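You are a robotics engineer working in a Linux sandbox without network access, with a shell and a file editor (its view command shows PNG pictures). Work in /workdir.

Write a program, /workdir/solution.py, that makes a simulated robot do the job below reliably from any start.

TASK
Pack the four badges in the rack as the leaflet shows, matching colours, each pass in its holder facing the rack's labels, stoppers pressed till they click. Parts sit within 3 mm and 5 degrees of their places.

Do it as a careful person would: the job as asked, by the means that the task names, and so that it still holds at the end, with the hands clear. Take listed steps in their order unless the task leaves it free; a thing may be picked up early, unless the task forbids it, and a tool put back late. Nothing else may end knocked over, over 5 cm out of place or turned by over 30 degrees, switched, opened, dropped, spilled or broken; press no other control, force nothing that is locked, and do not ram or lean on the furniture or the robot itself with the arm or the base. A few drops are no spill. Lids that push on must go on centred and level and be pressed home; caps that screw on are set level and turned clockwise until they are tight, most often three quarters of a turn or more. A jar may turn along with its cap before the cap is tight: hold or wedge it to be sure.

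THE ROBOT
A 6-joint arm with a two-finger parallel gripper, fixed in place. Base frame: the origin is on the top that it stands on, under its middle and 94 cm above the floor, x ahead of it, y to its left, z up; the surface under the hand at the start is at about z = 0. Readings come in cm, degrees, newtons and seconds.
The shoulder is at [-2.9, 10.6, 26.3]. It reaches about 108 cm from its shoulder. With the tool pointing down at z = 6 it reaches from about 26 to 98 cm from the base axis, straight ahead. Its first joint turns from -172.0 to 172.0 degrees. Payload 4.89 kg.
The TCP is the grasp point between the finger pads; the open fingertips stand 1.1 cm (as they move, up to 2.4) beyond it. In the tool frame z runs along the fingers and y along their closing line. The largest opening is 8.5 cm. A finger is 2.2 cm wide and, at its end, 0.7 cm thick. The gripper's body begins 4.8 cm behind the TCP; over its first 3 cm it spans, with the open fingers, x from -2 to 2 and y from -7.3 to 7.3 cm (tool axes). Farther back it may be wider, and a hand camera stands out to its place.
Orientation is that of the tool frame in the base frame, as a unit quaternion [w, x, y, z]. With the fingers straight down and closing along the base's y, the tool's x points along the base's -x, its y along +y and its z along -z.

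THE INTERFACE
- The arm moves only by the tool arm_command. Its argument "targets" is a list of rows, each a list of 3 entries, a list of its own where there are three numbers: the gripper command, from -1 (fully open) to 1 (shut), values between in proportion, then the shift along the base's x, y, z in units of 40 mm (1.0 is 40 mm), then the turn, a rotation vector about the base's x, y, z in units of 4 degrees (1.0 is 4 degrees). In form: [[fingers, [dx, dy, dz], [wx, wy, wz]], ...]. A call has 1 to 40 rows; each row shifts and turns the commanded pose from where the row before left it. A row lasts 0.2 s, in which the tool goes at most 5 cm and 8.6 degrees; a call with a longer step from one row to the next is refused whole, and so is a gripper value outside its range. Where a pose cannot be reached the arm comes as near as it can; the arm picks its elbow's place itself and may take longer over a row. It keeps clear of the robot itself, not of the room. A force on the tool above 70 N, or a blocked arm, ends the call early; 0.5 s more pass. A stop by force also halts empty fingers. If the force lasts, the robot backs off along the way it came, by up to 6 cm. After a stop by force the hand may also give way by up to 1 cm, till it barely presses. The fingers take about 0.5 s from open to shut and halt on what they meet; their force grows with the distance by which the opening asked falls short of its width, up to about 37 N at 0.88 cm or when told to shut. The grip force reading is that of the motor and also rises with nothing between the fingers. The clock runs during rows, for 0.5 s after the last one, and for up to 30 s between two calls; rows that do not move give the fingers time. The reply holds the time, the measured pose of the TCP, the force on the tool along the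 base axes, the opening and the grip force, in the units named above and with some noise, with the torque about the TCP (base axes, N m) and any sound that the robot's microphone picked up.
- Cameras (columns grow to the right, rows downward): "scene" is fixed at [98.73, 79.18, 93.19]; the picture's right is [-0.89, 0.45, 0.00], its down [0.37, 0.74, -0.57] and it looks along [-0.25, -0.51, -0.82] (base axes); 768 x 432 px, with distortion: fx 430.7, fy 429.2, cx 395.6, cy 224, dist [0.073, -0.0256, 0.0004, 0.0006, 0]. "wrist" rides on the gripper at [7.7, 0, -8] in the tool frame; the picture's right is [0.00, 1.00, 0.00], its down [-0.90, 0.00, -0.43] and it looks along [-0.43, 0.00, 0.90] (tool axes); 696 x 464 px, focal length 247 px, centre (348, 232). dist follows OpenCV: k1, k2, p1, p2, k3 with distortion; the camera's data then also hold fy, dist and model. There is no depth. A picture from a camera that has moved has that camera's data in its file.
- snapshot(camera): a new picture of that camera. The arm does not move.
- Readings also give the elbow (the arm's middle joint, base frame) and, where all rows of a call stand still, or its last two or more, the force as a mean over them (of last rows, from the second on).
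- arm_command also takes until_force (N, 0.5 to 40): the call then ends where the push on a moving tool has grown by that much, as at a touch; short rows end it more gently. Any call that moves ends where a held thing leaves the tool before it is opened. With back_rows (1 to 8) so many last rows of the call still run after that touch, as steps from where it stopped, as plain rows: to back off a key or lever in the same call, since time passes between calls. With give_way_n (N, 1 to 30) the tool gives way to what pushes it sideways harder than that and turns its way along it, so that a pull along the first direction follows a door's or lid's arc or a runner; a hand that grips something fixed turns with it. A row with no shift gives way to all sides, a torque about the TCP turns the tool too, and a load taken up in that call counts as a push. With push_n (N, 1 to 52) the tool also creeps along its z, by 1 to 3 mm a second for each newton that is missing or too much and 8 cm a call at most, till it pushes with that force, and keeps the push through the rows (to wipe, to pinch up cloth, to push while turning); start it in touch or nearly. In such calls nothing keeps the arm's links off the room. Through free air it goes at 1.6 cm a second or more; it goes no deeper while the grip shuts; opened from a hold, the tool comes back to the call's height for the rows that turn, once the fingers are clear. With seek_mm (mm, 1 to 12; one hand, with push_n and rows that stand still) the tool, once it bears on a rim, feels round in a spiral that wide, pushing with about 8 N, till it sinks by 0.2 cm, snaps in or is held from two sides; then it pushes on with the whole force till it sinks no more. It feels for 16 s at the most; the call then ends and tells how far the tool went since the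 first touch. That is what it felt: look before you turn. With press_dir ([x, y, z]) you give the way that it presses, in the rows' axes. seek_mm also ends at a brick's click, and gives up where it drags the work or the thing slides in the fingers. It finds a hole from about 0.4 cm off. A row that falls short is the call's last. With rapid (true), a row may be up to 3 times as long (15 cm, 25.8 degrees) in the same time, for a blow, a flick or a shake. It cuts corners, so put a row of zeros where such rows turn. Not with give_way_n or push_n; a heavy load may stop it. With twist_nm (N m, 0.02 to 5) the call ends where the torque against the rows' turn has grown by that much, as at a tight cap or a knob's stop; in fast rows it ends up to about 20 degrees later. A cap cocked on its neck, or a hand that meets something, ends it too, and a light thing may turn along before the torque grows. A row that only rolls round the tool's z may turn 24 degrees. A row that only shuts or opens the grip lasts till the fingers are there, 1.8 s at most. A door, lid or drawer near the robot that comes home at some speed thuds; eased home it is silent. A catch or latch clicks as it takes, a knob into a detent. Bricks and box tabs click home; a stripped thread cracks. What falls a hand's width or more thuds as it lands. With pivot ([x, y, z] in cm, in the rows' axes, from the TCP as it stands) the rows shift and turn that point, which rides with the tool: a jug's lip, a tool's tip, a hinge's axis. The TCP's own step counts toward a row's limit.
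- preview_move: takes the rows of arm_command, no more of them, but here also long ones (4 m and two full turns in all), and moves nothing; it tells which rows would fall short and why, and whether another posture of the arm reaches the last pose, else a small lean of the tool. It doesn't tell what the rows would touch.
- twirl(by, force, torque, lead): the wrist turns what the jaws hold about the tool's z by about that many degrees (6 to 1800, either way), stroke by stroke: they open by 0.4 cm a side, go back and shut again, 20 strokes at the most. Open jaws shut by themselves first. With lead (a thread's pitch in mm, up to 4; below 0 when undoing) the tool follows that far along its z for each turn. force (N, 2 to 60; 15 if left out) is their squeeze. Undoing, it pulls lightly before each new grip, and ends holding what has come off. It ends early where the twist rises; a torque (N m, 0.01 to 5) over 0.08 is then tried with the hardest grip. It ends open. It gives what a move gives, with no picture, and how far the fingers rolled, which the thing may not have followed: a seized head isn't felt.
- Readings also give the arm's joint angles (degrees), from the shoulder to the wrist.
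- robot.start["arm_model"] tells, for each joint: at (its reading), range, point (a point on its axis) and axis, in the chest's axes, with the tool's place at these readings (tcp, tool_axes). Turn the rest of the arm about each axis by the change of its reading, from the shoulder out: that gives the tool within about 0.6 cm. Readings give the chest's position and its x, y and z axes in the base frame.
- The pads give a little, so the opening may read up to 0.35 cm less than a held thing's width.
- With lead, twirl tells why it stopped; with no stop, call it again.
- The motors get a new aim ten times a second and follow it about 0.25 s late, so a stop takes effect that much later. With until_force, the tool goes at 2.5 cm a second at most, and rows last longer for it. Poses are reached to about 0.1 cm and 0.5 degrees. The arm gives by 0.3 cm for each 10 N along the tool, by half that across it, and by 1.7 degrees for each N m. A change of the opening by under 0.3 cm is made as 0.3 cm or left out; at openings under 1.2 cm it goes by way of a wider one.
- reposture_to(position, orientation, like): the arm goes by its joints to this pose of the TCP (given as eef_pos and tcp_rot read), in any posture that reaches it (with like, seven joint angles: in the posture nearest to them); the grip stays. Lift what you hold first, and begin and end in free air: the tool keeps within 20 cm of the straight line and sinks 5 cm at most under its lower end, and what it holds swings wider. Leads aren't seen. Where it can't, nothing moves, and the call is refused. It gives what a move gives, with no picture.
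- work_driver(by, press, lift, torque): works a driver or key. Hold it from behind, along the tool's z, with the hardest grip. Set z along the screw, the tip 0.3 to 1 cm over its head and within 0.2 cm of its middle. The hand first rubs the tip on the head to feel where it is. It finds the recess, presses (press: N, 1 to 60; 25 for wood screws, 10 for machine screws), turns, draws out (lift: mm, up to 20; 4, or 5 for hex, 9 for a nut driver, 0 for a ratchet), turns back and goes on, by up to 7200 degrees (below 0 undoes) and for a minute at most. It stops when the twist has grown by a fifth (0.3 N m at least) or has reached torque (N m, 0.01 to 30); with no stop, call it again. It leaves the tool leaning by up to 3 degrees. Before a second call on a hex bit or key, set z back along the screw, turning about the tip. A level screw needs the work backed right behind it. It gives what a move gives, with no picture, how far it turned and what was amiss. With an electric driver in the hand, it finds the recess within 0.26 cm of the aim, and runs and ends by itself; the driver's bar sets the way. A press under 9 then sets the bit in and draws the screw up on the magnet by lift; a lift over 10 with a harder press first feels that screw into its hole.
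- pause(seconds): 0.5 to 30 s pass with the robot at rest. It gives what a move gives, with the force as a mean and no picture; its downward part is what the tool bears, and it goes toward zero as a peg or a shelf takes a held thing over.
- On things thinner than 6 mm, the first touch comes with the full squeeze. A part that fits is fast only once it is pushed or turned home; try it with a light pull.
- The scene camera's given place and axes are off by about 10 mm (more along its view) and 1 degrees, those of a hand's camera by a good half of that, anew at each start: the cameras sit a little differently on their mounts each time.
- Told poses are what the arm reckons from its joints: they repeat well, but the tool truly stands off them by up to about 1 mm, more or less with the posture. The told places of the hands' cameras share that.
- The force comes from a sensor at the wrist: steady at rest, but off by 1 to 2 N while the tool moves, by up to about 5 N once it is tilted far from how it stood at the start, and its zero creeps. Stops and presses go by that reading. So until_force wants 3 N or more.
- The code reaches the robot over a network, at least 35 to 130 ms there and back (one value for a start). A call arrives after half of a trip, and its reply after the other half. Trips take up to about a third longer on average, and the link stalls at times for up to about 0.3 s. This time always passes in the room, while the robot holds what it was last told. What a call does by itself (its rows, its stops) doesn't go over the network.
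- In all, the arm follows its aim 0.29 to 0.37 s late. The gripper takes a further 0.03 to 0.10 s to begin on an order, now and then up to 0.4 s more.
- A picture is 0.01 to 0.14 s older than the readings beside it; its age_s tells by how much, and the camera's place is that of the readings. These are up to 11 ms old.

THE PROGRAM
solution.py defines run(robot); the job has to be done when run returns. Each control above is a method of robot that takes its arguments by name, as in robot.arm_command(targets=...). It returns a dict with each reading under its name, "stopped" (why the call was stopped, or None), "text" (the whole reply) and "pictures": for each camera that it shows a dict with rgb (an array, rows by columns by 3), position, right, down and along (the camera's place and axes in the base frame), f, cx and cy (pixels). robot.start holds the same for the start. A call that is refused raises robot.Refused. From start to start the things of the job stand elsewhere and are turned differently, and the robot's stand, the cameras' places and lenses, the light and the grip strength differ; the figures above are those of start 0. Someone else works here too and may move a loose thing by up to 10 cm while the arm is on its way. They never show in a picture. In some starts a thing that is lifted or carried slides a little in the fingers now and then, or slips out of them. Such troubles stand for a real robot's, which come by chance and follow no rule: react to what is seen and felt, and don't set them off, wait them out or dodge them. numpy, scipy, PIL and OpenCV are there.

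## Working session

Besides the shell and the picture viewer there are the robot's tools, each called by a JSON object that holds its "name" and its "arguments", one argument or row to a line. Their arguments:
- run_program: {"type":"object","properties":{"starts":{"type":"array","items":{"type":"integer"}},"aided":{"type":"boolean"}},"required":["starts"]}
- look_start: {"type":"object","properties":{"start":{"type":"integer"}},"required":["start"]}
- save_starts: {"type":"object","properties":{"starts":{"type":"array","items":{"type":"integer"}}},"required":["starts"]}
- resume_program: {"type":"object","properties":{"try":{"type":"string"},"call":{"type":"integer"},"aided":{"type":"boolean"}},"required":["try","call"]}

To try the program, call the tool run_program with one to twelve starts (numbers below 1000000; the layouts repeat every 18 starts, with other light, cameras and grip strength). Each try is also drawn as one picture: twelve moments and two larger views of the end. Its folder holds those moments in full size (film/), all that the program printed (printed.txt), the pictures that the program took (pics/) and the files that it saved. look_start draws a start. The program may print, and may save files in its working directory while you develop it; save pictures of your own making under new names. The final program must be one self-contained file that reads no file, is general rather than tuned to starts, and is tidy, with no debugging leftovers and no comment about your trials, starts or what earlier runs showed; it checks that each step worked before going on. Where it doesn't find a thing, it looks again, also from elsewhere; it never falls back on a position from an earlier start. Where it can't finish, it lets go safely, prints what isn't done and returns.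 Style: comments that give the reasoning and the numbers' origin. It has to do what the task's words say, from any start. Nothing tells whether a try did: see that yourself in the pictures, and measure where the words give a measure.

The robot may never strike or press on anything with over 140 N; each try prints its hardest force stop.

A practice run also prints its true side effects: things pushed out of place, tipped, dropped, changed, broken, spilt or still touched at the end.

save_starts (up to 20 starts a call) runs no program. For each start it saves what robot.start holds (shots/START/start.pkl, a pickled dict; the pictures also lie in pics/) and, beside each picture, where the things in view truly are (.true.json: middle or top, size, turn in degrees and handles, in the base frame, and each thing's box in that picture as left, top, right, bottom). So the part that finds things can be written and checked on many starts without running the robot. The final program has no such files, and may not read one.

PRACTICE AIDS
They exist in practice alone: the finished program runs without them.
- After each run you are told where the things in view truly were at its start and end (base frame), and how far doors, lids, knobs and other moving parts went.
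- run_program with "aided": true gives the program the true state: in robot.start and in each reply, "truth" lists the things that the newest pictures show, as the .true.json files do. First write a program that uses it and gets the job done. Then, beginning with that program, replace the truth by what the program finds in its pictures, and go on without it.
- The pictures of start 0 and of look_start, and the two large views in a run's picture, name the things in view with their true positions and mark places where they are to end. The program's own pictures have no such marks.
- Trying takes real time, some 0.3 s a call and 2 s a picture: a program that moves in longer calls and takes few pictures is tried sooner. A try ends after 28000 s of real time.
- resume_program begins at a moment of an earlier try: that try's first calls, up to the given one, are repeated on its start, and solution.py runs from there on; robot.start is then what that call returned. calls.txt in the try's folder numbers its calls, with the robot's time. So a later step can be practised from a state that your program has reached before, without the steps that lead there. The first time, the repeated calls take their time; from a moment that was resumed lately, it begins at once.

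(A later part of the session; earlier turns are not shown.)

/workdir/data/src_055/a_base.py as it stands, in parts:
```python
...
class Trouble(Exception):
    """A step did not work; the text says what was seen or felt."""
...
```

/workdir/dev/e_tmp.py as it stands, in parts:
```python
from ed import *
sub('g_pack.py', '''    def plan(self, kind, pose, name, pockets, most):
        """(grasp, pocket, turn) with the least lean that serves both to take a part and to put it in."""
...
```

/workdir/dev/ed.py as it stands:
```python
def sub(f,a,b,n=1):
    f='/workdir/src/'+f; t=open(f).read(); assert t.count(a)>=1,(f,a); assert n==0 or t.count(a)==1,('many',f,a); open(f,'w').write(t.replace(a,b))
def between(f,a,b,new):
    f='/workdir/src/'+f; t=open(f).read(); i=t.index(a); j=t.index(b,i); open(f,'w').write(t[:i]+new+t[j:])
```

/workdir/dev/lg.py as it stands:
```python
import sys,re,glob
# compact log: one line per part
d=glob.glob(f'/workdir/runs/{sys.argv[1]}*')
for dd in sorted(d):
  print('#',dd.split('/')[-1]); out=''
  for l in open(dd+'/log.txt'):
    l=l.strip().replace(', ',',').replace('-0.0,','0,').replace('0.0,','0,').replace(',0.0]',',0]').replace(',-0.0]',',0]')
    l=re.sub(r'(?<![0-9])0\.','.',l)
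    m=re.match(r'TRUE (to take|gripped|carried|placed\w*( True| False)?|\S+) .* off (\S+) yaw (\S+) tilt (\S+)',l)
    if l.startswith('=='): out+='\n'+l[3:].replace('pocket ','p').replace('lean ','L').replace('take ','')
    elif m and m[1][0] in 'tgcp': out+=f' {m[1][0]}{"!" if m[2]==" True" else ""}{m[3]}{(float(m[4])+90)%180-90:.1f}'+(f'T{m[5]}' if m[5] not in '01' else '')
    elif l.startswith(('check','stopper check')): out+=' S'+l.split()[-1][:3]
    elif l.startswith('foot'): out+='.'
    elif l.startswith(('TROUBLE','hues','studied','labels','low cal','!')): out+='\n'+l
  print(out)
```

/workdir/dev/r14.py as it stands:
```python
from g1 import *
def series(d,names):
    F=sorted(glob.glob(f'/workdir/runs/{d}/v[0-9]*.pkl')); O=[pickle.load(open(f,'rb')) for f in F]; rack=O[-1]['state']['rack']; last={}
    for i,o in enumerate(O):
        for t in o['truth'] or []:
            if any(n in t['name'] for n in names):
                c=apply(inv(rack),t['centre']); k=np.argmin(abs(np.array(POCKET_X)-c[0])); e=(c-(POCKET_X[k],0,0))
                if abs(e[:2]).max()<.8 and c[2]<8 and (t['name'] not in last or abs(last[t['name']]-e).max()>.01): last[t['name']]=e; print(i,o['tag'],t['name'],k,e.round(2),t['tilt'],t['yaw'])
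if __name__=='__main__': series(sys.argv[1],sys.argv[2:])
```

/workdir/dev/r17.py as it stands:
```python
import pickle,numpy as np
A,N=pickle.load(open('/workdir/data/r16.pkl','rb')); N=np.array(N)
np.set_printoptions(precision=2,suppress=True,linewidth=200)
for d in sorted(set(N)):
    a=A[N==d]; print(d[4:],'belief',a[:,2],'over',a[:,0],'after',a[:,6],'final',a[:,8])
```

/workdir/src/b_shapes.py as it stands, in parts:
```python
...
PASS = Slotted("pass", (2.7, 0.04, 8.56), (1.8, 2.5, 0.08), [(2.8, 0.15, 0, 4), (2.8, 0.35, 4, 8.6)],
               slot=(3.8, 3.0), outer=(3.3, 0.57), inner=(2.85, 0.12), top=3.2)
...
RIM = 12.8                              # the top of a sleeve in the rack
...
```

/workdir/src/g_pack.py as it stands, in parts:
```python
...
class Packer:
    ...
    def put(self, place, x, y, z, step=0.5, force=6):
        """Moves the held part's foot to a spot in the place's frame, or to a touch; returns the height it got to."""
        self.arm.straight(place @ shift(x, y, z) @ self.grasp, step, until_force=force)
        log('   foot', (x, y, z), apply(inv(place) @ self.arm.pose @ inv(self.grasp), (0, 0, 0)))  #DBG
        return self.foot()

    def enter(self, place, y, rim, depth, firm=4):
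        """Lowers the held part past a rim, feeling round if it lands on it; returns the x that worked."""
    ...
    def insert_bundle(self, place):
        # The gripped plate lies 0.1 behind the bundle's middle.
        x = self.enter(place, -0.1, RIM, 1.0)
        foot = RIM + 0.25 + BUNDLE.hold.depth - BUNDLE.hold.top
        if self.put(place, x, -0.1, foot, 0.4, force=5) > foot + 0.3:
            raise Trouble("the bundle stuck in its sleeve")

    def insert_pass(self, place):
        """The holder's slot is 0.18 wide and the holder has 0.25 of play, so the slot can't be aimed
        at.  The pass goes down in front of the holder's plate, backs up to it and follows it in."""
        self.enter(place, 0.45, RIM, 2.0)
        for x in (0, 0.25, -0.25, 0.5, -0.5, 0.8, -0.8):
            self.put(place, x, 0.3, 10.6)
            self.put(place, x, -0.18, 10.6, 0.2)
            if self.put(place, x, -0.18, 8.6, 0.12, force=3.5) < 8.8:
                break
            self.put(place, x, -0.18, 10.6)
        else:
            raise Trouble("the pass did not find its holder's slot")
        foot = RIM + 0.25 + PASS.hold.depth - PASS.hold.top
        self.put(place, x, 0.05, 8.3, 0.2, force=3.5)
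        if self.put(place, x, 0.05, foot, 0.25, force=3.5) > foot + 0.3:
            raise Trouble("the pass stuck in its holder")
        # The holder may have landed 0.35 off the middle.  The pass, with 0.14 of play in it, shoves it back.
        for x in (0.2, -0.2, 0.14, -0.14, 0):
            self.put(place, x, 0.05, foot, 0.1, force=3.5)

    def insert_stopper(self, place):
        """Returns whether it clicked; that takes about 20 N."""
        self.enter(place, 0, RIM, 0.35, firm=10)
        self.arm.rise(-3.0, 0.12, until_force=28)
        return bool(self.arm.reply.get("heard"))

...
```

```bash
cd /workdir/dev; python - <<'E'
from ed import *
sub('g_pack.py','''        # The gripped plate lies 0.1 behind the bundle's middle.
        x = self.enter(place, -0.1, RIM, 1.0)''','''        # The gripped plate lies 0.14 behind the bundle's middle.
        x = self.enter(place, -0.14, RIM, 1.0)''')
sub('g_pack.py','if self.put(place, x, -0.1, foot, 0.4, force=5)','if self.put(place, x, -0.14, foot, 0.4, force=5)')
between('g_pack.py','''        for x in (0, 0.25, -0.25, 0.5, -0.5, 0.8, -0.8):''','''    def insert_stopper''','''        for x, back in [(0, -0.2)] + [(x, -0.28) for x in (0, 0.25, -0.25, 0.5, -0.5, 0.8, -0.8)]:
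            self.put(place, x, 0.3, 10.6)
            self.put(place, x, back, 10.6, 0.2)
            if self.put(place, x, back, 8.6, 0.12, force=3.5) < 8.8:
                break
            self.put(place, x, back, 10.6)
        else:
            raise Trouble("the pass did not find its holder's slot")
        foot = RIM + 0.25 + PASS.hold.depth - PASS.hold.top
        self.put(place, x, 0, 8.3, 0.2, force=3.5)
        if self.put(place, x, 0, foot, 0.25, force=3.5) > foot + 0.3:
            raise Trouble("the pass stuck in its holder")
        # The holder may have landed 0.35 off the middle.  The pass has up to 0.14 of play in it,
        # so strokes that die away shove it to the middle whatever that play is.
        for x in (0.24, -0.2, 0.16, -0.12, 0.08, 0):
            self.put(place, x, 0, foot, 0.1, force=3.5)

''')
E
sed -n '/def insert_bundle/,/def insert_stopper/p' ../src/g_pack.py; cd ..; python build.py dbg; cd dev; sed -n 1,80p sim.py
```

```text
    def insert_bundle(self, place):
        # The gripped plate lies 0.14 behind the bundle's middle.
        x = self.enter(place, -0.14, RIM, 1.0)
        foot = RIM + 0.25 + BUNDLE.hold.depth - BUNDLE.hold.top
        if self.put(place, x, -0.14, foot, 0.4, force=5) > foot + 0.3:
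            raise Trouble("the bundle stuck in its sleeve")

    def insert_pass(self, place):
        """The holder's slot is 0.18 wide and the holder has 0.25 of play, so the slot can't be aimed
        at.  The pass goes down in front of the holder's plate, backs up to it and follows it in."""
        self.enter(place, 0.45, RIM, 2.0)
        for x, back in [(0, -0.2)] + [(x, -0.28) for x in (0, 0.25, -0.25, 0.5, -0.5, 0.8, -0.8)]:
            self.put(place, x, 0.3, 10.6)
            self.put(place, x, back, 10.6, 0.2)
            if self.put(place, x, back, 8.6, 0.12, force=3.5) < 8.8:
                break
            self.put(place, x, back, 10.6)
        else:
            raise Trouble("the pass did not find its holder's slot")
        foot = RIM + 0.25 + PASS.hold.depth - PASS.hold.top
        self.put(place, x, 0, 8.3, 0.2, force=3.5)
        if self.put(place, x, 0, foot, 0.25, force=3.5) > foot + 0.3:
            raise Trouble("the pass stuck in its holder")
        # The holder may have landed 0.35 off the middle.  The pass has up to 0.14 of play in it,
        # so strokes that die away shove it to the middle whatever that play is.
        for x in (0.24, -0.2, 0.16, -0.12, 0.08, 0):
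            self.put(place, x, 0, foot, 0.1, force=3.5)

    def insert_stopper(self, place):
# dry run of the planning alone, with a kinematic mock robot and the true layout
from lib import *
import faulthandler; faulthandler.dump_traceback_later(500,exit=True)
import os; os.makedirs('/tmp/dry',exist_ok=True); C=pickle.load(open('/workdir/dev/cal2.pkl','rb')); os.chdir('/tmp/dry')
LF={int(d.split('start')[1])%18:p for d,p in pickle.load(open('/workdir/data/leaflets.pkl','rb')).items() if 'start47' not in d}
G=globals(); LINES=[]
def log(*a):
    if isinstance(a[0],str) and a[0].startswith(('==','TROUBLE','! setback')): LINES.append(' '.join(str(np.round(x,0).tolist() if isinstance(x,(np.ndarray,np.floating)) else x) for x in a))
class Mock:
    def __init__(s,n):
        s.start=start(n); s.r=dict(s.start); s.T=shift(*s.r['eef_pos'])@DOWN; s.rows=0; s.width=None; s.h=s.l=99; s.tilt=0; s.B=Room([(LF[n]@LEAFLET_LEAN,[block(0, -0.25, 21.8, 0.25, 0, 29.9)])]); s.B.turns,s.B.middles,s.B.halves=s.B.turns[-1:],s.B.middles[-1:],s.B.halves[-1:]
    def arm_command(s,targets,**kw):
        if kw.get('until_force')==12 and len(targets)>8 and targets[0][1][2]<-0.03 and s.width: targets=targets[:-5]
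        for g,d,w in targets:
            assert np.linalg.norm(d)*4<5 and np.linalg.norm(w)*4<8.6,(d,w)
            p=s.T[:3,3]+np.array(d)*4; s.T=turn(*np.array(w)*4)@s.T; s.T[:3,3]=p; s.rows+=1
            if s.width and lib._P[0].arm.held: s.tilt=max(s.tilt,np.degrees(np.arccos(min(1,(s.T@inv(lib._P[0].grasp))[2,2]))))
            q=inverse(s.T); assert q is not None,s.T
            a=np.radians(q[0]+90); s.h=min(s.h,s.B.distance((SHOULDER+15.8*np.array([np.cos(a),np.sin(a),0]))[None])[0]-6); s.l=min(s.l,min((s.B.distance(np.linspace(a,b,18))-r).min() for a,b,r in forward(q)[1]))
        x,y,z,w=Rotation.from_matrix(s.T[:3,:3]).as_quat()
        s.r=dict(s.r,eef_pos=s.T[:3,3].tolist(),tcp_rot=[w,x,y,z],width=max((1-g)*4.25,s.width or 0),stopped=None,heard='snap'); s.r['joint angles']=np.insert(q,2,0)
        return s.r
class FakeFit:
    def __init__(s,v,shape,pose,*a,**k): s.pose=pose; s.support=1
Fit=FakeFit; search=lambda v,sh,c,r,yaws,*a,**k:[(1,flat(c[0],c[1],np.mean(yaws)))]
import lib; tparts=lib.tparts; lib.confirm=lambda v,sh,pose,*a,**k:(None if sh is RACK and os.environ.get('ALL') else pose); lib.relocate=lambda v,sh,pose,*a,**k:(len(v)<2 and LINES.append(f'== RACKVIEWS {len(v)}')) or FakeFit(v,sh,pose); lib.locate=lambda v,sh,pose,*a,**k:FakeFit(v,sh,pose); lib.in_hand=lambda a:None; lib.slid_sleeve=lambda v,p:None; lib.Fit=Fit; lib.search=search; lib.log=log; lib.tcheck=lambda *a:None
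Arm.look=lambda s:None; Mock.Refused=KeyError
_take=Packer.take
def take(s,pose,grasp,hold,*a,**k): s.arm.robot.width=hold.width; _take(s,pose,grasp,hold,*a,**k)
Packer.take=take
_pr=Packer.press
Packer.press=lambda s,o,h,f:(_pr(s,o,h,f),h+0.3+f/30)[1]
_lg=Packer.let_go
def let_go(s,h): s.arm.robot.width=0; _lg(s,h)
Packer.let_go=let_go
Kit.spot_stoppers=lambda s,v,near,r:s.stoppers.append(shift(*(0.4*unit(SHOULDER[:2]-near[:2,3])*(r==10)))@near)
NOISE=float(os.environ.get('NOISE',0)); rng=np.random.default_rng()
def jit(p,s=1): return p@shift(*rng.normal(0,NOISE*s,2))@turn(z=rng.normal(0,NOISE*s*2))
for n in map(int,sys.argv[1:]) if sys.argv[1:] else range(18):
    def explore(k):
        k.arm.straight(raised(k.arm.pose,45-k.arm.pose[2,3]),step=4); k.sweep(52,58,[a for a in range(90,-91,-30) if a+30>=azimuth_of(C[n][1])+15]); a=k.roll_views(C[n][1][:3,3],32); h=k.arm.pose[2,3]
        k.rack=jit(C[n][1],0.5); k.leaflet=jit(LF[n]); k.labels=list(COLOURS); k.stoppers=[jit(flat(*xyy(p))) for p in tparts(truth(n),'stopper')]
        for K in STEPS[:3]: k.stands[K]=Stand(K,jit(tstand(n,K.name)))
        for K,cs in ((PASS,'black orange green blue'),(BUNDLE,'blue green orange black')): k.stands[K].parts={sl:(c,0) for sl,c in zip(K.slots,cs.split())}
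        k.explored=True; ends=sorted((apply(k.rack,(x,0,0)) for x in (-7,7)),key=np.linalg.norm); b=k.roll_views(ends[0],17)
        if len(a)+len(b)<8 or h>32.5 or k.arm.pose[2,3]>17.5: LINES.append(f'== rolls {len(a)} {h:.0f} {len(b)} {k.arm.pose[2,3]:.0f}')
    def study(k,K):
        st=k.stands[K]; v=sum((k.look_at(apply(st.pose,(0,0,5)),yaw_of(st.pose)+y,30,28,9*st.pose[:3,0]) for y in (-90,90)),[])
        st.studied=True
        if len(v)<2: LINES.append(f'== study {K.name} {len(v)}')
    Kit.explore=explore; lib.tparts=lambda *a:(tparts(*a) if len(a)>1 else [(dict(centre=(0,0,0)),np.eye(4))]); Kit.study=study; LINES.clear(); r=Mock(n); t0=time.time(); run(r)
    print(n,r.rows,f'h{r.h:.1f} l{r.l:.1f} T{r.tilt:.0f}',f'{time.time()-t0:.0f}s',*[l[3:].replace('take ','').replace('pocket ','p').replace('.0','').replace(', ',',').replace('lean ','L').replace('bundle','B').replace('sleeve','S') for l in LINES if not ('take' in l) or os.environ.get('V')],sep='|',flush=True)
```

{"name": "run_program", "arguments": {
  "starts": [183,189,179,181,167,168,170,172,173,174,176,178],
  "aided": true
}}

```text
start 183: the program ran to its end; ended at 922 s after 418 calls; force stops 0; side effects: none; picture: runs/056_start183/film.png
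truly, at the start (base frame, cm): clear badge sleeve middle [68.7, -61.6, 6.8], turned 106.0 degrees; orange lanyard bundle middle [64.1, 8.4, 6.2], turned 91.0 degrees; visitor pass middle [65.6, -2.4, 5.3], turned 87.0 degrees; clear badge sleeve middle [65.8, -51.4, 6.8], turned 106.0 degrees; black lanyard bundle middle [72.5, 8.6, 6.2], turned 91.0 degrees; staff pass middle [59.6, -2.1, 5.3], turned 87.0 degrees; clear badge sleeve middle [61.4, -63.7, 6.8], turned 106.0 degrees; blue lanyard bundle middle [63.8, 18.0, 6.2], turned 91.0 degrees; contractor pass middle [65.2, -10.0, 5.3], turned 87.0 degrees; clear badge sleeve middle [58.4, -53.5, 6.8], turned 106.0 degrees; green lanyard bundle middle [72.2, 18.2, 6.2], turned 91.0 degrees; press pass middle [59.5, -9.7, 5.3], turned 87.0 degrees; sleeve stopper middle [64.0, -33.9, 0.9], turned 0.0 degrees; sleeve stopper middle [50.5, -12.5, 0.9], turned -29.0 degrees; sleeve stopper middle [52.1, -21.5, 0.9], turned -59.0 degrees; sleeve stopper middle [83.4, -66.8, 0.9], turned -179.0 degrees
truly, at the end (base frame, cm): clear badge sleeve middle [75.1, -4.5, 7.0], turned 90.0 degrees; orange lanyard bundle middle [75.2, -35.6, 6.7], turned 90.0 degrees; visitor pass middle [75.2, -35.6, 6.2], turned 90.0 degrees; clear badge sleeve middle [75.1, -25.3, 7.0], turned 90.0 degrees; black lanyard bundle middle [75.1, -25.2, 6.7], turned 90.0 degrees; staff pass middle [75.1, -25.1, 6.2], turned 90.0 degrees; clear badge sleeve middle [75.1, -14.9, 7.0], turned 90.0 degrees; blue lanyard bundle middle [75.1, -14.8, 6.7], turned 90.0 degrees; contractor pass middle [75.1, -14.9, 6.2], turned 90.0 degrees; clear badge sleeve middle [75.1, -35.7, 7.0], turned 90.0 degrees; green lanyard bundle middle [75.1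, -4.4, 6.7], turned 90.0 degrees; press pass middle [75.1, -4.5, 6.2], turned 90.0 degrees; sleeve stopper middle [75.1, -35.7, 13.1], turned 90.0 degrees; sleeve stopper middle [75.1, -14.9, 13.1], turned -90.0 degrees; sleeve stopper middle [75.1, -25.3, 13.1], turned -90.0 degrees; sleeve stopper middle [75.1, -4.5, 13.1], turned -90.0 degrees
All four badges are packed.

start 189: the program ran to its end; ended at 1454 s after 546 calls; force stops 0; side effects: none; picture: runs/056_start189/film.png
truly, at the start (base frame, cm): clear badge sleeve middle [58.1, -57.8, 6.8], turned 64.0 degrees; orange lanyard bundle middle [100.7, -2.1, 6.2], turned 63.0 degrees; visitor pass middle [87.0, -4.7, 5.3], turned 35.0 degrees; clear badge sleeve middle [62.8, -48.3, 6.8], turned 64.0 degrees; black lanyard bundle middle [108.2, -5.9, 6.2], turned 63.0 degrees; staff pass middle [83.5, 0.3, 5.3], turned 35.0 degrees; clear badge sleeve middle [51.3, -54.4, 6.8], turned 64.0 degrees; blue lanyard bundle middle [105.0, 6.5, 6.2], turned 63.0 degrees; contractor pass middle [80.7, -9.0, 5.3], turned 35.0 degrees; clear badge sleeve middle [56.0, -44.9, 6.8], turned 64.0 degrees; green lanyard bundle middle [112.5, 2.7, 6.2], turned 63.0 degrees; press pass middle [77.4, -4.3, 5.3], turned 35.0 degrees; sleeve stopper middle [75.6, 2.6, 0.9], turned -151.0 degrees; sleeve stopper middle [55.4, -22.2, 0.9], turned -83.0 degrees; sleeve stopper middle [47.0, -30.6, 0.9], turned -162.0 degrees; sleeve stopper middle [60.1, -10.1, 0.9], turned -22.0 degrees
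truly, at the end (base frame, cm): clear badge sleeve middle [70.4, -35.9, 7.0], turned 45.0 degrees; orange lanyard bundle middle [70.4, -35.9, 6.7], turned 45.0 degrees; visitor pass middle [70.3, -36.0, 6.2], turned 45.0 degrees; clear badge sleeve middle [77.7, -28.5, 7.0], turned 45.0 degrees; black lanyard bundle middle [77.7, -28.4, 6.7], turned 45.0 degrees; staff pass middle [77.7, -28.4, 6.2], turned 44.0 degrees; clear badge sleeve middle [85.1, -21.2, 7.0], turned -135.0 degrees; blue lanyard bundle middle [84.9, -21.1, 6.7], turned 45.0 degrees; contractor pass middle [85.0, -21.1, 6.2], turned 45.0 degrees; clear badge sleeve middle [92.4, -13.8, 7.0], turned 45.0 degrees; green lanyard bundle middle [92.3, -13.8, 6.7], turned 45.0 degrees; press pass middle [92.3, -13.7, 6.2], turned 45.0 degrees; sleeve stopper middle [70.4, -35.9, 13.1], turned -135.0 degrees; sleeve stopper middle [77.7, -28.5, 13.1], turned -135.0 degrees; sleeve stopper middle [85.1, -21.2, 13.1], turned -135.0 degrees; sleeve stopper middle [92.4, -13.8, 13.1], turned 45.0 degrees
Setback: a part slipped out of the fingers
Setback: the arm fell short of its aim
All four badges are packed.

start 179: the program ran to its end; ended at 862 s after 396 calls; force stops 0; side effects: none; picture: runs/056_start179/film.png
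truly, at the start (base frame, cm): clear badge sleeve middle [73.7, -18.3, 6.8], turned 87.0 degrees; orange lanyard bundle middle [72.0, 54.4, 6.2], turned 120.0 degrees; visitor pass middle [70.3, 41.7, 5.3], turned 81.0 degrees; clear badge sleeve middle [74.3, -7.8, 6.8], turned 87.0 degrees; black lanyard bundle middle [79.3, 58.6, 6.2], turned 120.0 degrees; staff pass middle [64.4, 42.7, 5.3], turned 81.0 degrees; clear badge sleeve middle [66.1, -17.9, 6.8], turned 87.0 degrees; blue lanyard bundle middle [67.3, 62.8, 6.2], turned 120.0 degrees; contractor pass middle [69.1, 34.2, 5.3], turned 81.0 degrees; clear badge sleeve middle [66.7, -7.3, 6.8], turned 87.0 degrees; green lanyard bundle middle [74.6, 66.9, 6.2], turned 120.0 degrees; press pass middle [63.5, 35.1, 5.3], turned 81.0 degrees; sleeve stopper middle [62.5, 4.3, 0.9], turned 68.0 degrees; sleeve stopper middle [48.2, 5.7, 0.9], turned 119.0 degrees; sleeve stopper middle [61.8, 24.1, 0.9], turned 6.0 degrees; sleeve stopper middle [70.7, 15.3, 0.9], turned 19.0 degrees
truly, at the end (base frame, cm): clear badge sleeve middle [80.1, 19.8, 7.0], turned 90.0 degrees; orange lanyard bundle middle [80.1, 9.4, 6.7], turned 90.0 degrees; visitor pass middle [80.1, 9.3, 6.2], turned 90.0 degrees; clear badge sleeve middle [80.1, 9.4, 7.0], turned 90.0 degrees; black lanyard bundle middle [80.1, 19.7, 6.7], turned 90.0 degrees; staff pass middle [80.1, 19.8, 6.2], turned 90.0 degrees; clear badge sleeve middle [80.1, 30.2, 7.0], turned 90.0 degrees; blue lanyard bundle middle [80.0, 30.2, 6.7], turned 91.0 degrees; contractor pass middle [80.0, 30.2, 6.2], turned 90.0 degrees; clear badge sleeve middle [80.1, 40.6, 7.0], turned 90.0 degrees; green lanyard bundle middle [80.0, 40.6, 6.7], turned 90.0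 degrees; press pass middle [80.1, 40.6, 6.2], turned 90.0 degrees; sleeve stopper middle [80.1, 19.8, 13.1], turned 90.0 degrees; sleeve stopper middle [80.1, 9.4, 13.1], turned 90.0 degrees; sleeve stopper middle [80.1, 30.2, 13.1], turned 90.0 degrees; sleeve stopper middle [80.1, 40.6, 13.1], turned 90.0 degrees
All four badges are packed.

start 181: the program ran to its end; ended at 928 s after 398 calls; force stops 0; side effects: none; picture: runs/056_start181/film.png
truly, at the start (base frame, cm): clear badge sleeve middle [69.7, -20.5, 6.8], turned 64.0 degrees; orange lanyard bundle middle [82.3, 47.5, 6.2], turned 96.0 degrees; visitor pass middle [65.9, 25.2, 5.3], turned 89.0 degrees; clear badge sleeve middle [74.4, -11.0, 6.8], turned 64.0 degrees; black lanyard bundle middle [90.6, 48.5, 6.2], turned 96.0 degrees; staff pass middle [59.9, 25.3, 5.3], turned 89.0 degrees; clear badge sleeve middle [62.9, -17.1, 6.8], turned 64.0 degrees; blue lanyard bundle middle [81.2, 57.1, 6.2], turned 96.0 degrees; contractor pass middle [65.7, 17.6, 5.3], turned 89.0 degrees; clear badge sleeve middle [67.6, -7.6, 6.8], turned 64.0 degrees; green lanyard bundle middle [89.5, 58.0, 6.2], turned 96.0 degrees; press pass middle [60.0, 17.7, 5.3], turned 89.0 degrees; sleeve stopper middle [77.1, 16.9, 0.9], turned -115.0 degrees; sleeve stopper middle [95.2, 7.2, 0.9], turned -112.0 degrees; sleeve stopper middle [63.7, 5.3, 0.9], turned -82.0 degrees; sleeve stopper middle [74.9, 5.1, 0.9], turned 33.0 degrees
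truly, at the end (base frame, cm): clear badge sleeve middle [85.1, 14.8, 7.0], turned 90.0 degrees; orange lanyard bundle middle [85.0, 4.5, 6.7], turned 90.0 degrees; clear badge sleeve middle [85.1, 4.4, 7.0], turned 90.0 degrees; black lanyard bundle middle [85.1, 14.8, 6.7], turned 90.0 degrees; clear badge sleeve middle [85.1, 35.6, 7.0], turned 90.0 degrees; blue lanyard bundle middle [85.1, 25.2, 6.7], turned 90.0 degrees; clear badge sleeve middle [85.2, 25.2, 7.0], turned 90.0 degrees; green lanyard bundle middle [85.1, 35.6, 6.7], turned 90.0 degrees; sleeve stopper middle [85.1, 4.4, 13.1], turned -90.0 degrees; sleeve stopper middle [85.2, 25.2, 13.1], turned -90.0 degrees; sleeve stopper middle [85.1, 14.8, 13.1], turned -90.0 degrees; sleeve stopper middle [85.1, 35.6, 13.1], turned 90.0 degrees; badge packing rack middle [85.1, 20.0, 2.0], turned 90.0 degrees; pass stand middle [63.0, 21.4, 1.6], turned 89.0 degrees; holder stand middle [85.8, 52.7, 1.4], turned 96.0 degrees
All four badges are packed.

start 167: the program ran to its end; ended at 909 s after 403 calls; force stops 0; side effects: none; picture: runs/056_start167/film.png
truly, at the start (base frame, cm): clear badge sleeve middle [64.8, -58.4, 6.8], turned 70.0 degrees; orange lanyard bundle middle [98.3, 4.7, 6.2], turned 74.0 degrees; visitor pass middle [89.8, -3.8, 5.3], turned 64.0 degrees; clear badge sleeve middle [68.4, -48.5, 6.8], turned 70.0 degrees; black lanyard bundle middle [106.4, 2.4, 6.2], turned 74.0 degrees; staff pass middle [84.4, -1.2, 5.3], turned 64.0 degrees; clear badge sleeve middle [57.6, -55.8, 6.8], turned 70.0 degrees; blue lanyard bundle middle [100.9, 13.9, 6.2], turned 74.0 degrees; contractor pass middle [86.5, -10.6, 5.3], turned 64.0 degrees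; clear badge sleeve middle [61.2, -45.9, 6.8], turned 70.0 degrees; green lanyard bundle middle [109.0, 11.7, 6.2], turned 74.0 degrees; press pass middle [81.3, -8.1, 5.3], turned 64.0 degrees; sleeve stopper middle [59.8, -17.9, 0.9], turned 83.0 degrees; sleeve stopper middle [44.9, -31.2, 0.9], turned 59.0 degrees; sleeve stopper middle [77.0, 1.1, 0.9], turned -122.0 degrees; sleeve stopper middle [72.6, -15.7, 0.9], turned -175.0 degrees
truly, at the end (base frame, cm): clear badge sleeve middle [99.5, -13.8, 7.0], turned -135.0 degrees; orange lanyard bundle middle [77.4, -35.8, 6.7], turned 45.0 degrees; visitor pass middle [77.5, -35.8, 6.2], turned 45.0 degrees; clear badge sleeve middle [92.2, -21.1, 7.0], turned 45.0 degrees; black lanyard bundle middle [84.8, -28.4, 6.7], turned 46.0 degrees; staff pass middle [84.8, -28.5, 6.2], turned 46.0 degrees; clear badge sleeve middle [77.5, -35.9, 7.0], turned 45.0 degrees; blue lanyard bundle middle [92.1, -21.0, 6.7], turned 45.0 degrees; contractor pass middle [92.1, -21.1, 6.2], turned 45.0 degrees; clear badge sleeve middle [84.8, -28.5, 7.0], turned 45.0 degrees; green lanyard bundle middle [99.4, -13.7, 6.7], turned 45.0 degrees; press pass middle [99.4, -13.8, 6.2], turned 45.0 degrees; sleeve stopper middle [99.5, -13.8, 13.1], turned 45.0 degrees; sleeve stopper middle [77.5, -35.9, 13.1], turned 45.0 degrees; sleeve stopper middle [84.8, -28.5, 13.1], turned -135.0 degrees; sleeve stopper middle [92.2, -21.1, 13.1], turned -135.0 degrees
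All four badges are packed.

start 168: the program ran to its end; ended at 979 s after 434 calls; force stops 0; side effects: none; picture: runs/056_start168/film.png
truly, at the start (base frame, cm): clear badge sleeve middle [73.0, -14.2, 6.8], turned 90.0 degrees; orange lanyard bundle middle [66.4, 54.5, 6.2], turned 103.0 degrees; visitor pass middle [58.6, 38.8, 5.3], turned 54.0 degrees; clear badge sleeve middle [73.0, -3.6, 6.8], turned 90.0 degrees; black lanyard bundle middle [74.6, 56.4, 6.2], turned 103.0 degrees; staff pass middle [53.7, 42.3, 5.3], turned 54.0 degrees; clear badge sleeve middle [65.4, -14.2, 6.8], turned 90.0 degrees; blue lanyard bundle middle [64.3, 63.9, 6.2], turned 103.0 degrees; contractor pass middle [54.2, 32.6, 5.3], turned 54.0 degrees; clear badge sleeve middle [65.4, -3.6, 6.8], turned 90.0 degrees; green lanyard bundle middle [72.5, 65.8, 6.2], turned 103.0 degrees; press pass middle [49.5, 35.9, 5.3], turned 54.0 degrees; sleeve stopper middle [60.3, 22.1, 0.9], turned 128.0 degrees; sleeve stopper middle [54.3, -7.9, 0.9], turned 3.0 degrees; sleeve stopper middle [50.7, 4.8, 0.9], turned -92.0 degrees; sleeve stopper middle [90.0, -4.3, 0.9], turned 38.0 degrees
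truly, at the end (base frame, cm): clear badge sleeve middle [75.1, 9.4, 7.0], turned 90.0 degrees; orange lanyard bundle middle [75.0, 9.5, 6.7], turned 90.0 degrees; clear badge sleeve middle [75.1, 19.8, 7.0], turned 90.0 degrees; black lanyard bundle middle [75.1, 19.8, 6.7], turned 90.0 degrees; clear badge sleeve middle [75.1, 30.2, 7.0], turned 90.0 degrees; blue lanyard bundle middle [75.1, 30.2, 6.7], turned 90.0 degrees; clear badge sleeve middle [75.1, 40.7, 7.0], turned 90.0 degrees; green lanyard bundle middle [75.1, 40.6, 6.7], turned 90.0 degrees; sleeve stopper middle [75.1, 40.7, 13.1], turned 90.0 degrees; sleeve stopper middle [75.1, 9.4, 13.1], turned 90.0 degrees; sleeve stopper middle [75.1, 19.8, 13.1], turned -91.0 degrees; sleeve stopper middle [75.1, 30.2, 13.1], turned 90.0 degrees; badge packing rack middle [75.1, 25.0, 2.0], turned 90.0 degrees; pass stand middle [54.1, 37.3, 1.6], turned 54.0 degrees
All four badges are packed.

start 170: the program ran to its end; ended at 842 s after 376 calls; force stops 0; side effects: none; picture: runs/056_start170/film.png
truly, at the start (base frame, cm): clear badge sleeve middle [78.0, -22.3, 6.8], turned 84.0 degrees; orange lanyard bundle middle [67.3, 50.5, 6.2], turned 77.0 degrees; visitor pass middle [74.5, 36.1, 5.3], turned 99.0 degrees; clear badge sleeve middle [79.1, -11.7, 6.8], turned 84.0 degrees; black lanyard bundle middle [75.5, 48.6, 6.2], turned 77.0 degrees; staff pass middle [68.6, 35.2, 5.3], turned 99.0 degrees; clear badge sleeve middle [70.4, -21.5, 6.8], turned 84.0 degrees; blue lanyard bundle middle [69.5, 59.9, 6.2], turned 77.0 degrees; contractor pass middle [75.7, 28.6, 5.3], turned 99.0 degrees; clear badge sleeve middle [71.5, -11.0, 6.8], turned 84.0 degrees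; green lanyard bundle middle [77.7, 58.0, 6.2], turned 77.0 degrees; press pass middle [70.0, 27.7, 5.3], turned 99.0 degrees; sleeve stopper middle [61.1, 4.5, 0.9], turned 159.0 degrees; sleeve stopper middle [62.7, -5.2, 0.9], turned -111.0 degrees; sleeve stopper middle [91.4, -19.4, 0.9], turned 81.0 degrees; sleeve stopper middle [60.3, 19.3, 0.9], turned 74.0 degrees
truly, at the end (base frame, cm): clear badge sleeve middle [85.1, 4.4, 7.0], turned 90.0 degrees; orange lanyard bundle middle [85.0, 4.4, 6.7], turned 90.0 degrees; visitor pass middle [85.0, 4.3, 6.2], turned 90.0 degrees; clear badge sleeve middle [85.1, 14.8, 7.0], turned 90.0 degrees; black lanyard bundle middle [85.1, 14.7, 6.7], turned 90.0 degrees; staff pass middle [85.1, 14.7, 6.2], turned 90.0 degrees; clear badge sleeve middle [85.1, 25.2, 7.0], turned 90.0 degrees; blue lanyard bundle middle [85.1, 25.2, 6.7], turned 90.0 degrees; contractor pass middle [85.0, 25.3, 6.2], turned 90.0 degrees; clear badge sleeve middle [85.1, 35.6, 7.0], turned 90.0 degrees; green lanyard bundle middle [85.1, 35.7, 6.7], turned 90.0 degrees; press pass middle [85.1, 35.7, 6.2], turned 90.0 degrees; sleeve stopper middle [85.1, 14.8, 13.1], turned 90.0 degrees; sleeve stopper middle [85.1, 35.6, 13.1], turned -90.0 degrees; sleeve stopper middle [85.0, 4.4, 13.1], turned 90.0 degrees; sleeve stopper middle [85.1, 25.2, 13.1], turned 90.0 degrees
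All four badges are packed.

start 172: the program ran to its end; ended at 848 s after 376 calls; force stops 0; side effects: none; picture: runs/056_start172/film.png
truly, at the start (base frame, cm): clear badge sleeve middle [69.7, -20.6, 6.8], turned 85.0 degrees; orange lanyard bundle middle [69.2, 54.2, 6.2], turned 55.0 degrees; visitor pass middle [58.8, 37.6, 5.3], turned 126.0 degrees; clear badge sleeve middle [70.7, -10.0, 6.8], turned 85.0 degrees; black lanyard bundle middle [76.1, 49.4, 6.2], turned 55.0 degrees; staff pass middle [53.9, 34.1, 5.3], turned 126.0 degrees; clear badge sleeve middle [62.1, -19.8, 6.8], turned 85.0 degrees; blue lanyard bundle middle [74.7, 62.0, 6.2], turned 55.0 degrees; contractor pass middle [63.3, 31.4, 5.3], turned 126.0 degrees; clear badge sleeve middle [63.1, -9.3, 6.8], turned 85.0 degrees; green lanyard bundle middle [81.6, 57.2, 6.2], turned 55.0 degrees; press pass middle [58.6, 28.1, 5.3], turned 126.0 degrees; sleeve stopper middle [58.3, 17.2, 0.9], turned 161.0 degrees; sleeve stopper middle [71.0, 15.1, 0.9], turned -171.0 degrees; sleeve stopper middle [54.2, -1.2, 0.9], turned -114.0 degrees; sleeve stopper middle [64.8, 1.7, 0.9], turned 129.0 degrees
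truly, at the end (base frame, cm): clear badge sleeve middle [80.1, 14.8, 7.0], turned 90.0 degrees; orange lanyard bundle middle [80.1, 4.3, 6.7], turned 90.0 degrees; visitor pass middle [80.1, 4.4, 6.2], turned 91.0 degrees; clear badge sleeve middle [80.1, 4.4, 7.0], turned 90.0 degrees; black lanyard bundle middle [80.1, 14.8, 6.7], turned 90.0 degrees; staff pass middle [80.1, 14.8, 6.2], turned 90.0 degrees; clear badge sleeve middle [80.1, 25.2, 7.0], turned 90.0 degrees; blue lanyard bundle middle [80.1, 25.2, 6.7], turned 90.0 degrees; contractor pass middle [80.1, 25.2, 6.2], turned 90.0 degrees; clear badge sleeve middle [80.1, 35.6, 7.0], turned 90.0 degrees; green lanyard bundle middle [80.1, 35.7, 6.7], turned 90.0 degrees; press pass middle [80.0, 35.7, 6.2], turned 90.0 degrees; sleeve stopper middle [80.1, 25.2, 13.1], turned 90.0 degrees; sleeve stopper middle [80.1, 35.6, 13.1], turned -90.0 degrees; sleeve stopper middle [80.1, 4.4, 13.1], turned -90.0 degrees; sleeve stopper middle [80.1, 14.8, 13.1], turned 90.0 degrees
All four badges are packed.

start 173: the program ran to its end; ended at 823 s after 376 calls; force stops 0; side effects: none; picture: runs/056_start173/film.png
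truly, at the start (base frame, cm): clear badge sleeve middle [47.0, -78.1, 6.8], turned 83.0 degrees; orange lanyard bundle middle [88.0, -11.7, 6.2], turned 14.0 degrees; visitor pass middle [82.3, -26.9, 5.3], turned 44.0 degrees; clear badge sleeve middle [48.2, -67.5, 6.8], turned 83.0 degrees; black lanyard bundle middle [90.0, -19.9, 6.2], turned 14.0 degrees; staff pass middle [78.1, -22.6, 5.3], turned 44.0 degrees; clear badge sleeve middle [39.4, -77.1, 6.8], turned 83.0 degrees; blue lanyard bundle middle [97.3, -9.4, 6.2], turned 14.0 degrees; contractor pass middle [76.9, -32.3, 5.3], turned 44.0 degrees; clear badge sleeve middle [40.7, -66.6, 6.8], turned 83.0 degrees; green lanyard bundle middle [99.4, -17.6, 6.2], turned 14.0 degrees; press pass middle [72.9, -28.1, 5.3], turned 44.0 degrees; sleeve stopper middle [67.7, -19.3, 0.9], turned -88.0 degrees; sleeve stopper middle [63.0, -31.5, 0.9], turned -54.0 degrees; sleeve stopper middle [57.5, -36.5, 0.9], turned -31.0 degrees; sleeve stopper middle [51.7, -47.7, 0.9], turned 120.0 degrees
truly, at the end (base frame, cm): clear badge sleeve middle [70.7, -49.7, 7.0], turned 45.0 degrees; orange lanyard bundle middle [63.3, -57.0, 6.7], turned 45.0 degrees; clear badge sleeve middle [78.1, -42.3, 7.0], turned 45.0 degrees; black lanyard bundle middle [70.8, -49.7, 6.7], turned 45.0 degrees; clear badge sleeve middle [63.3, -57.0, 7.0], turned 45.0 degrees; blue lanyard bundle middle [78.0, -42.3, 6.7], turned 46.0 degrees; clear badge sleeve middle [85.4, -35.0, 7.0], turned 45.0 degrees; green lanyard bundle middle [85.6, -34.8, 6.7], turned 46.0 degrees; sleeve stopper middle [70.7, -49.7, 13.1], turned -135.0 degrees; sleeve stopper middle [85.4, -35.0, 13.1], turned -135.0 degrees; sleeve stopper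 middle [78.1, -42.3, 13.1], turned 46.0 degrees; sleeve stopper middle [63.3, -57.0, 13.1], turned 45.0 degrees; badge packing rack middle [74.3, -46.0, 2.0], turned 45.0 degrees; pass stand middle [77.6, -27.5, 1.6], turned 45.0 degrees
All four badges are packed.

start 174: the program ran to its end; ended at 1189 s after 492 calls; force stops 0; side effects: none; picture: runs/056_start174/film.png
truly, at the start (base frame, cm): clear badge sleeve middle [46.9, -1.6, 6.8], turned 83.0 degrees; orange lanyard bundle middle [41.0, 73.3, 6.2], turned 118.0 degrees; visitor pass middle [26.5, 61.5, 5.3], turned 99.0 degrees; clear badge sleeve middle [48.2, 8.9, 6.8], turned 83.0 degrees; black lanyard bundle middle [48.4, 77.3, 6.2], turned 118.0 degrees; staff pass middle [20.6, 60.6, 5.3], turned 99.0 degrees; clear badge sleeve middle [39.4, -0.7, 6.8], turned 83.0 degrees; blue lanyard bundle middle [36.4, 81.7, 6.2], turned 118.0 degrees; contractor pass middle [27.7, 54.0, 5.3], turned 99.0 degrees; clear badge sleeve middle [40.6, 9.8, 6.8], turned 83.0 degrees; green lanyard bundle middle [43.8, 85.7, 6.2], turned 118.0 degrees; press pass middle [22.0, 53.1, 5.3], turned 99.0 degrees; sleeve stopper middle [28.1, 41.1, 0.9], turned 153.0 degrees; sleeve stopper middle [28.5, 32.4, 0.9], turned -18.0 degrees; sleeve stopper middle [22.2, 12.4, 0.9], turned 31.0 degrees; sleeve stopper middle [12.1, 43.8, 0.9], turned 40.0 degrees
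truly, at the end (base frame, cm): clear badge sleeve middle [40.1, 39.9, 7.0], turned 90.0 degrees; orange lanyard bundle middle [40.3, 29.3, 6.7], turned 90.0 degrees; clear badge sleeve middle [40.1, 29.4, 7.0], turned 90.0 degrees; black lanyard bundle middle [40.2, 39.8, 6.7], turned 90.0 degrees; clear badge sleeve middle [40.2, 60.7, 7.0], turned 90.0 degrees; blue lanyard bundle middle [40.2, 50.3, 6.7], turned 90.0 degrees; clear badge sleeve middle [40.2, 50.3, 7.0], turned 90.0 degrees; green lanyard bundle middle [40.1, 60.7, 6.7], turned 90.0 degrees; sleeve stopper middle [40.2, 50.3, 13.1], turned 90.0 degrees; sleeve stopper middle [40.2, 60.7, 13.1], turned -90.0 degrees; sleeve stopper middle [40.1, 29.4, 13.1], turned 90.0 degrees; sleeve stopper middle [40.1, 39.9, 13.1], turned 90.0 degrees; badge packing rack middle [40.1, 45.0, 2.0], turned 90.0 degrees; pass stand middle [24.3, 57.3, 1.6], turned 99.0 degrees
Setback: a part slipped out of the fingers
Setback: a part slipped out of the fingers
All four badges are packed.

start 176: the program ran to its end; ended at 838 s after 387 calls; force stops 0; side effects: none; picture: runs/056_start176/film.png
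truly, at the start (base frame, cm): clear badge sleeve middle [93.0, 7.1, 6.8], turned 134.0 degrees; orange lanyard bundle middle [28.2, 48.5, 6.2], turned 98.0 degrees; visitor pass middle [49.6, 38.0, 5.3], turned 121.0 degrees; clear badge sleeve middle [85.6, 14.7, 6.8], turned 134.0 degrees; black lanyard bundle middle [36.6, 49.7, 6.2], turned 98.0 degrees; staff pass middle [44.5, 34.9, 5.3], turned 121.0 degrees; clear badge sleeve middle [87.5, 1.8, 6.8], turned 134.0 degrees; blue lanyard bundle middle [26.9, 58.0, 6.2], turned 98.0 degrees; contractor pass middle [53.5, 31.4, 5.3], turned 121.0 degrees; clear badge sleeve middle [80.1, 9.4, 6.8], turned 134.0 degrees; green lanyard bundle middle [35.2, 59.2, 6.2], turned 98.0 degrees; press pass middle [48.5, 28.5, 5.3], turned 121.0 degrees; sleeve stopper middle [102.3, 19.9, 0.9], turned 169.0 degrees; sleeve stopper middle [71.5, 18.7, 0.9], turned 174.0 degrees; sleeve stopper middle [65.0, 26.4, 0.9], turned 132.0 degrees; sleeve stopper middle [74.2, 0.1, 0.9], turned -38.0 degrees
truly, at the end (base frame, cm): clear badge sleeve middle [56.2, 49.9, 7.0], turned 135.0 degrees; orange lanyard bundle middle [78.2, 27.9, 6.7], turned 135.0 degrees; visitor pass middle [78.3, 27.9, 6.2], turned 135.0 degrees; clear badge sleeve middle [71.0, 35.3, 7.0], turned 135.0 degrees; black lanyard bundle middle [70.9, 35.2, 6.7], turned 135.0 degrees; staff pass middle [70.9, 35.2, 6.2], turned 135.0 degrees; clear badge sleeve middle [63.6, 42.6, 7.0], turned 135.0 degrees; blue lanyard bundle middle [63.6, 42.5, 6.7], turned 135.0 degrees; contractor pass middle [63.6, 42.5, 6.2], turned 135.0 degrees; clear badge sleeve middle [78.3, 27.9, 7.0], turned 135.0 degrees; green lanyard bundle middle [56.2, 50.0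, 6.7], turned 135.0 degrees; press pass middle [56.2, 50.0, 6.2], turned 136.0 degrees; sleeve stopper middle [56.2, 49.9, 13.1], turned -45.0 degrees; sleeve stopper middle [71.0, 35.3, 13.1], turned 135.0 degrees; sleeve stopper middle [78.3, 27.9, 13.1], turned 134.0 degrees; sleeve stopper middle [63.6, 42.6, 13.1], turned -45.0 degrees
All four badges are packed.

start 178: the program ran to its end; ended at 964 s after 435 calls; force stops 0; side effects: none; picture: runs/056_start178/film.png
truly, at the start (base frame, cm): clear badge sleeve middle [82.6, -22.5, 6.8], turned 77.0 degrees; orange lanyard bundle middle [77.3, 51.2, 6.2], turned 86.0 degrees; visitor pass middle [72.6, 32.3, 5.3], turned 93.0 degrees; clear badge sleeve middle [85.0, -12.2, 6.8], turned 77.0 degrees; black lanyard bundle middle [85.7, 50.7, 6.2], turned 86.0 degrees; staff pass middle [66.6, 32.0, 5.3], turned 93.0 degrees; clear badge sleeve middle [75.2, -20.7, 6.8], turned 77.0 degrees; blue lanyard bundle middle [77.9, 60.8, 6.2], turned 86.0 degrees; contractor pass middle [72.9, 24.7, 5.3], turned 93.0 degrees; clear badge sleeve middle [77.6, -10.4, 6.8], turned 77.0 degrees; green lanyard bundle middle [86.3, 60.3, 6.2], turned 86.0 degrees; press pass middle [67.2, 24.5, 5.3], turned 93.0 degrees; sleeve stopper middle [64.4, 13.0, 0.9], turned 30.0 degrees; sleeve stopper middle [66.0, -3.0, 0.9], turned 90.0 degrees; sleeve stopper middle [64.2, -17.9, 0.9], turned 159.0 degrees; sleeve stopper middle [74.8, 10.7, 0.9], turned -170.0 degrees
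truly, at the end (base frame, cm): clear badge sleeve middle [85.2, 14.8, 7.0], turned 90.0 degrees; orange lanyard bundle middle [85.1, 4.4, 6.7], turned 90.0 degrees; visitor pass middle [85.1, 4.4, 6.2], turned 90.0 degrees; clear badge sleeve middle [85.1, 4.4, 7.0], turned 90.0 degrees; black lanyard bundle middle [85.1, 14.8, 6.7], turned 90.0 degrees; staff pass middle [85.1, 14.7, 6.2], turned 90.0 degrees; clear badge sleeve middle [85.2, 35.7, 7.0], turned 90.0 degrees; blue lanyard bundle middle [85.1, 25.1, 6.7], turned 90.0 degrees; contractor pass middle [85.1, 25.0, 6.2], turned 90.0 degrees; clear badge sleeve middle [85.2, 25.2, 7.0], turned 90.0 degrees; green lanyard bundle middle [85.2, 35.6, 6.7], turned 90.0 degrees; press pass middle [85.2, 35.6, 6.2], turned 90.0 degrees; sleeve stopper middle [85.2, 25.2, 13.1], turned 90.0 degrees; sleeve stopper middle [85.2, 14.8, 13.1], turned 90.0 degrees; sleeve stopper middle [85.1, 4.4, 13.1], turned -90.0 degrees; sleeve stopper middle [85.2, 35.7, 13.1], turned -90.0 degrees
All four badges are packed.
```

```bash
cd /workdir/dev; python r15.py 056; python r16.py 056 | head -8; python r17.py; python r14.py 056_start173 green press; cd ..; python dev/lg.py 056_start173 | cut -c1-220 | tail -14; awk '/== take pass/{n++} n==1' runs/056_start173/log.txt | grep -E "foot|check|=="
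```

```text
056_start173 0 3 [-0.26 -0.01] 0.26
056_start174 1 0 [0.27 0.11] 0.3
056_start178 1 2 [ 0.22 -0.09] 0.24
12 mean [[-0.007, -0.031], [0.008, -0.025]] sd [[0.075, 0.071], [0.087, 0.063]]
over [ 0.02 -0.01] [0.07 0.08]
rackbelief [ 0.01 -0.02] [0.05 0.09]
before [-0.   -0.03] [0.21 0.08]
after [ 0.   -0.03] [0.07 0.07]
final [-0.01 -0.03] [0.07 0.07]
pass0 [ 0.   -0.03] [0.08 0.07]
passF [ 0.01 -0.03] [0.09 0.06]
[[ 1.    0.65  0.06  0.48  0.28  0.4   0.28]
start167 belief [-0.05 -0.01 -0.02 -0.07] over [0.01 0.01 0.09 0.03] after [ 0.01 -0.06  0.02  0.03] final [ 0.01 -0.06 -0.05  0.03]
start168 belief [-0.01  0.    0.03  0.07] over [0.02 0.02 0.03 0.13] after [0.02 0.02 0.03 0.13] final [-0.07  0.02  0.03  0.03]
start170 belief [-0.01 -0.04  0.01 -0.04] over [ 0.1 -0.  -0.  -0. ] after [-0.   0.1  0.1 -0. ] final [ 0.   0.1 -0.  -0.1]
start172 belief [ 0.01  0.05 -0.01 -0.01] over [-0.   0.1 -0.  -0.1] after [ 0.1 -0.   0.1  0. ] final [ 0.1 -0.   0.  -0.1]
start173 belief [ 0.01  0.02 -0.    0.01] over [ 0.08  0.09  0.09 -0.04] after [ 0.01  0.01  0.02 -0.19] final [ 0.01 -0.06  0.02 -0.26]
start174 belief [0.06 0.05 0.09 0.09] over [ 0.07 -0.03  0.17  0.17] after [0.17 0.07 0.07 0.08] final [ 0.17  0.07 -0.03 -0.02]
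start176 belief [-0.06 -0.06 -0.07 -0.07] over [-0.08 -0.07 -0.07 -0.06] after [-0.15 -0.   -0.07 -0.06] final [-0.08 -0.    0.07 -0.06]
start178 belief [0.03 0.06 0.03 0.04] over [0.12 0.03 0.02 0.02] after [0.02 0.02 0.02 0.02] final [0.02 0.02 0.12 0.03]
start179 belief [0.01 0.03 0.05 0.06] over [ 0.  -0.   0.   0.1] after [-0.  -0.  -0.1 -0. ] final [-0.   0.1 -0.  -0. ]
start181 belief [0.01 0.06 0.02 0.09] over [ 0.1 -0.   0.   0.1] after [-0.1  0.   0.   0. ] final [-0.1  0.   0.   0. ]
start183 belief [-0.06 -0.1  -0.09 -0.07] over [ 0.  -0.1 -0.1 -0.1] after [-0.1 -0.1 -0.1 -0.1] final [-0.1 -0.1 -0.1 -0.1]
start189 belief [0.02 0.01 0.04 0.09] over [-0.01 -0.07  0.07  0.01] after [ 0.06 -0.07  0.    0.08] final [-0.01 -0.07  0.07  0.08]
49 placed bundle green lanyard bundle 3 [0.47 0.21 6.7 ] 0 45.0
55 placed pass green lanyard bundle 3 [-0.17  0.15  6.7 ] 0 46.0
55 placed pass press pass 3 [-0.1   0.22  6.2 ] 0 46.0
71 placed stopper green lanyard bundle 3 [-0.24  0.22  6.7 ] 0 46.0
71 placed stopper press pass 3 [-0.17  0.15  6.2 ] 0 46.0
75 placed stopper press pass 3 [-0.17  0.29  6.2 ] 0 46.0
bundle (-4.8,4.2) ('orange',180) p0 L.0 S1.0 t[.03,-.01,0]-0.3 g[.05,.16,0]-0.3 c[-.02,.15,0]0.0 S.99... p[-.26,-.08,0]-0.4
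bundle (-4.8,-4.2) ('black',180) p1 L.0 S.93 t[-.02,.01,0]-0.4 g[0,.17,0]-0.4 c[-.02,.18,-.05]-0.2 S1.0... p[.01,.01,0]-0.4
bundle (4.8,4.2) ('blue',180) p2 L10.0 S.96 t[.02,-.02,0]-0.7 g[.05,.12,0]0.1 c[.04,.22,-.02]-0.2 S1.0... p[-.21,.02,0]-0.4
bundle (4.8,-4.2) ('green',180) p3 L15.0 S1.0 t[.02,-.01,0]-0.6 g[.05,.14,0]-0.2 c[.02,.23,.03]0.3 S.75... p[.44,-.01,0]-0.3
studied pass [77.72,-27.58,44.96] .86 2
hues [[-.57,.57,-1.06],[-.79,-.6,-1.21],[.72,-1.61,-1.16],[.06,-.05,-1.52]] ('blue','green','orange','black') votes [-4.82,-4.81,-4.83,-4.83]
pass (-3.8,3.0) ('green',180) p3 L.0 S.95 t[-.04,.07,.02]-1.0T2 g[-.04,-.03,.02]0.0 c[.02,.06,-.01]0.0 S1.0............. p[-.13,.11,.02]0.5
pass (3.8,3.0) ('black',180) p1 L.0 S.87 t[.09,-.11,.02]0.2T2 g[.09,.01,.02]0.0 c[.02,-.02,.03]-0.5 S.95............. p[.02,.01,.02]-0.4
pass (-3.8,-3.0) ('blue',180) p2 L.0 S1.0 t[.09,-.17,.02]-0.1T2 g[.02,-.05,.02]0.0 c[.05,.03,-.02]-0.5 S.97............. p[.01,-.01,.02]-0.4
pass (3.8,-3.0) ('orange',180) p0 L.0 S.94 t[.05,-.19,.02]-0.1T2 g[.05,-.03,.02]-0.5 c[.03,.02,-.04]0.5 S.76............. p[.01,-.06,.02]-0.3
stopper [63.02,-31.55,125.94] p3 L.0 S.75 t[.05,.09,.05]0.0 g[.05,.07,.05]-0.2 c[-.01,-.04,-.06]-0.5 S.95.. p![0,-.11,.05]-0.4
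stopper [57.53,-36.61,148.96] p2 L.0 S.66 t[-.15,.01,.05]0.0 g[-.15,-.01,.05]0.2 c[-.18,.02,-.07]0.4 S.98.. p![-.07,.05,.05]0.6
stopper [67.67,-19.32,92.08] p1 L.0 S.67 t[-.02,.12,.05]-0.2 g[-.02,.09,.05]-0.1 c[-.07,-.02,-.04]0.4 S.81.. p![-.03,-.02,.05]-0.4
stopper [51.82,-47.77,119.95] p0 L.0 S.62 t[.03,.04,.05]-0.2 g[.12,.04,.05]-0.3 c[.03,-.01,-.06]0.4 S.96.. p![-.03,.05,.05]-0.4
== take pass (-3.8, 3.0) ('green', 180) pocket 3 lean 0.0
check [-0.01, 0.1, -0.0] 146 0.95
check [0.01, -0.05, 0.25] 120 1.0
   foot (0, 0.45, 14.8) [0.02, 0.51, 14.81]
   foot (0, 0.45, 10.8) [0.02, 0.5, 10.77]
   foot (0, 0.3, 10.6) [-0.05, 0.26, 10.62]
   foot (0, -0.2, 10.6) [-0.01, -0.22, 10.64]
   foot (0, -0.2, 8.6) [-0.0, -0.19, 8.58]
   foot (0, 0, 8.3) [-0.02, 0.02, 8.31]
   foot (0, 0, 6.290000000000001) [-0.01, -0.01, 6.25]
   foot (0.24, 0, 6.290000000000001) [0.27, 0.06, 6.36]
   foot (-0.2, 0, 6.290000000000001) [-0.16, 0.07, 6.32]
   foot (0.16, 0, 6.290000000000001) [0.14, 0.01, 6.22]
   foot (-0.12, 0, 6.290000000000001) [-0.14, -0.03, 6.29]
   foot (0.08, 0, 6.290000000000001) [0.03, 0.02, 6.28]
   foot (0, 0, 6.290000000000001) [0.03, 0.02, 6.27]
```

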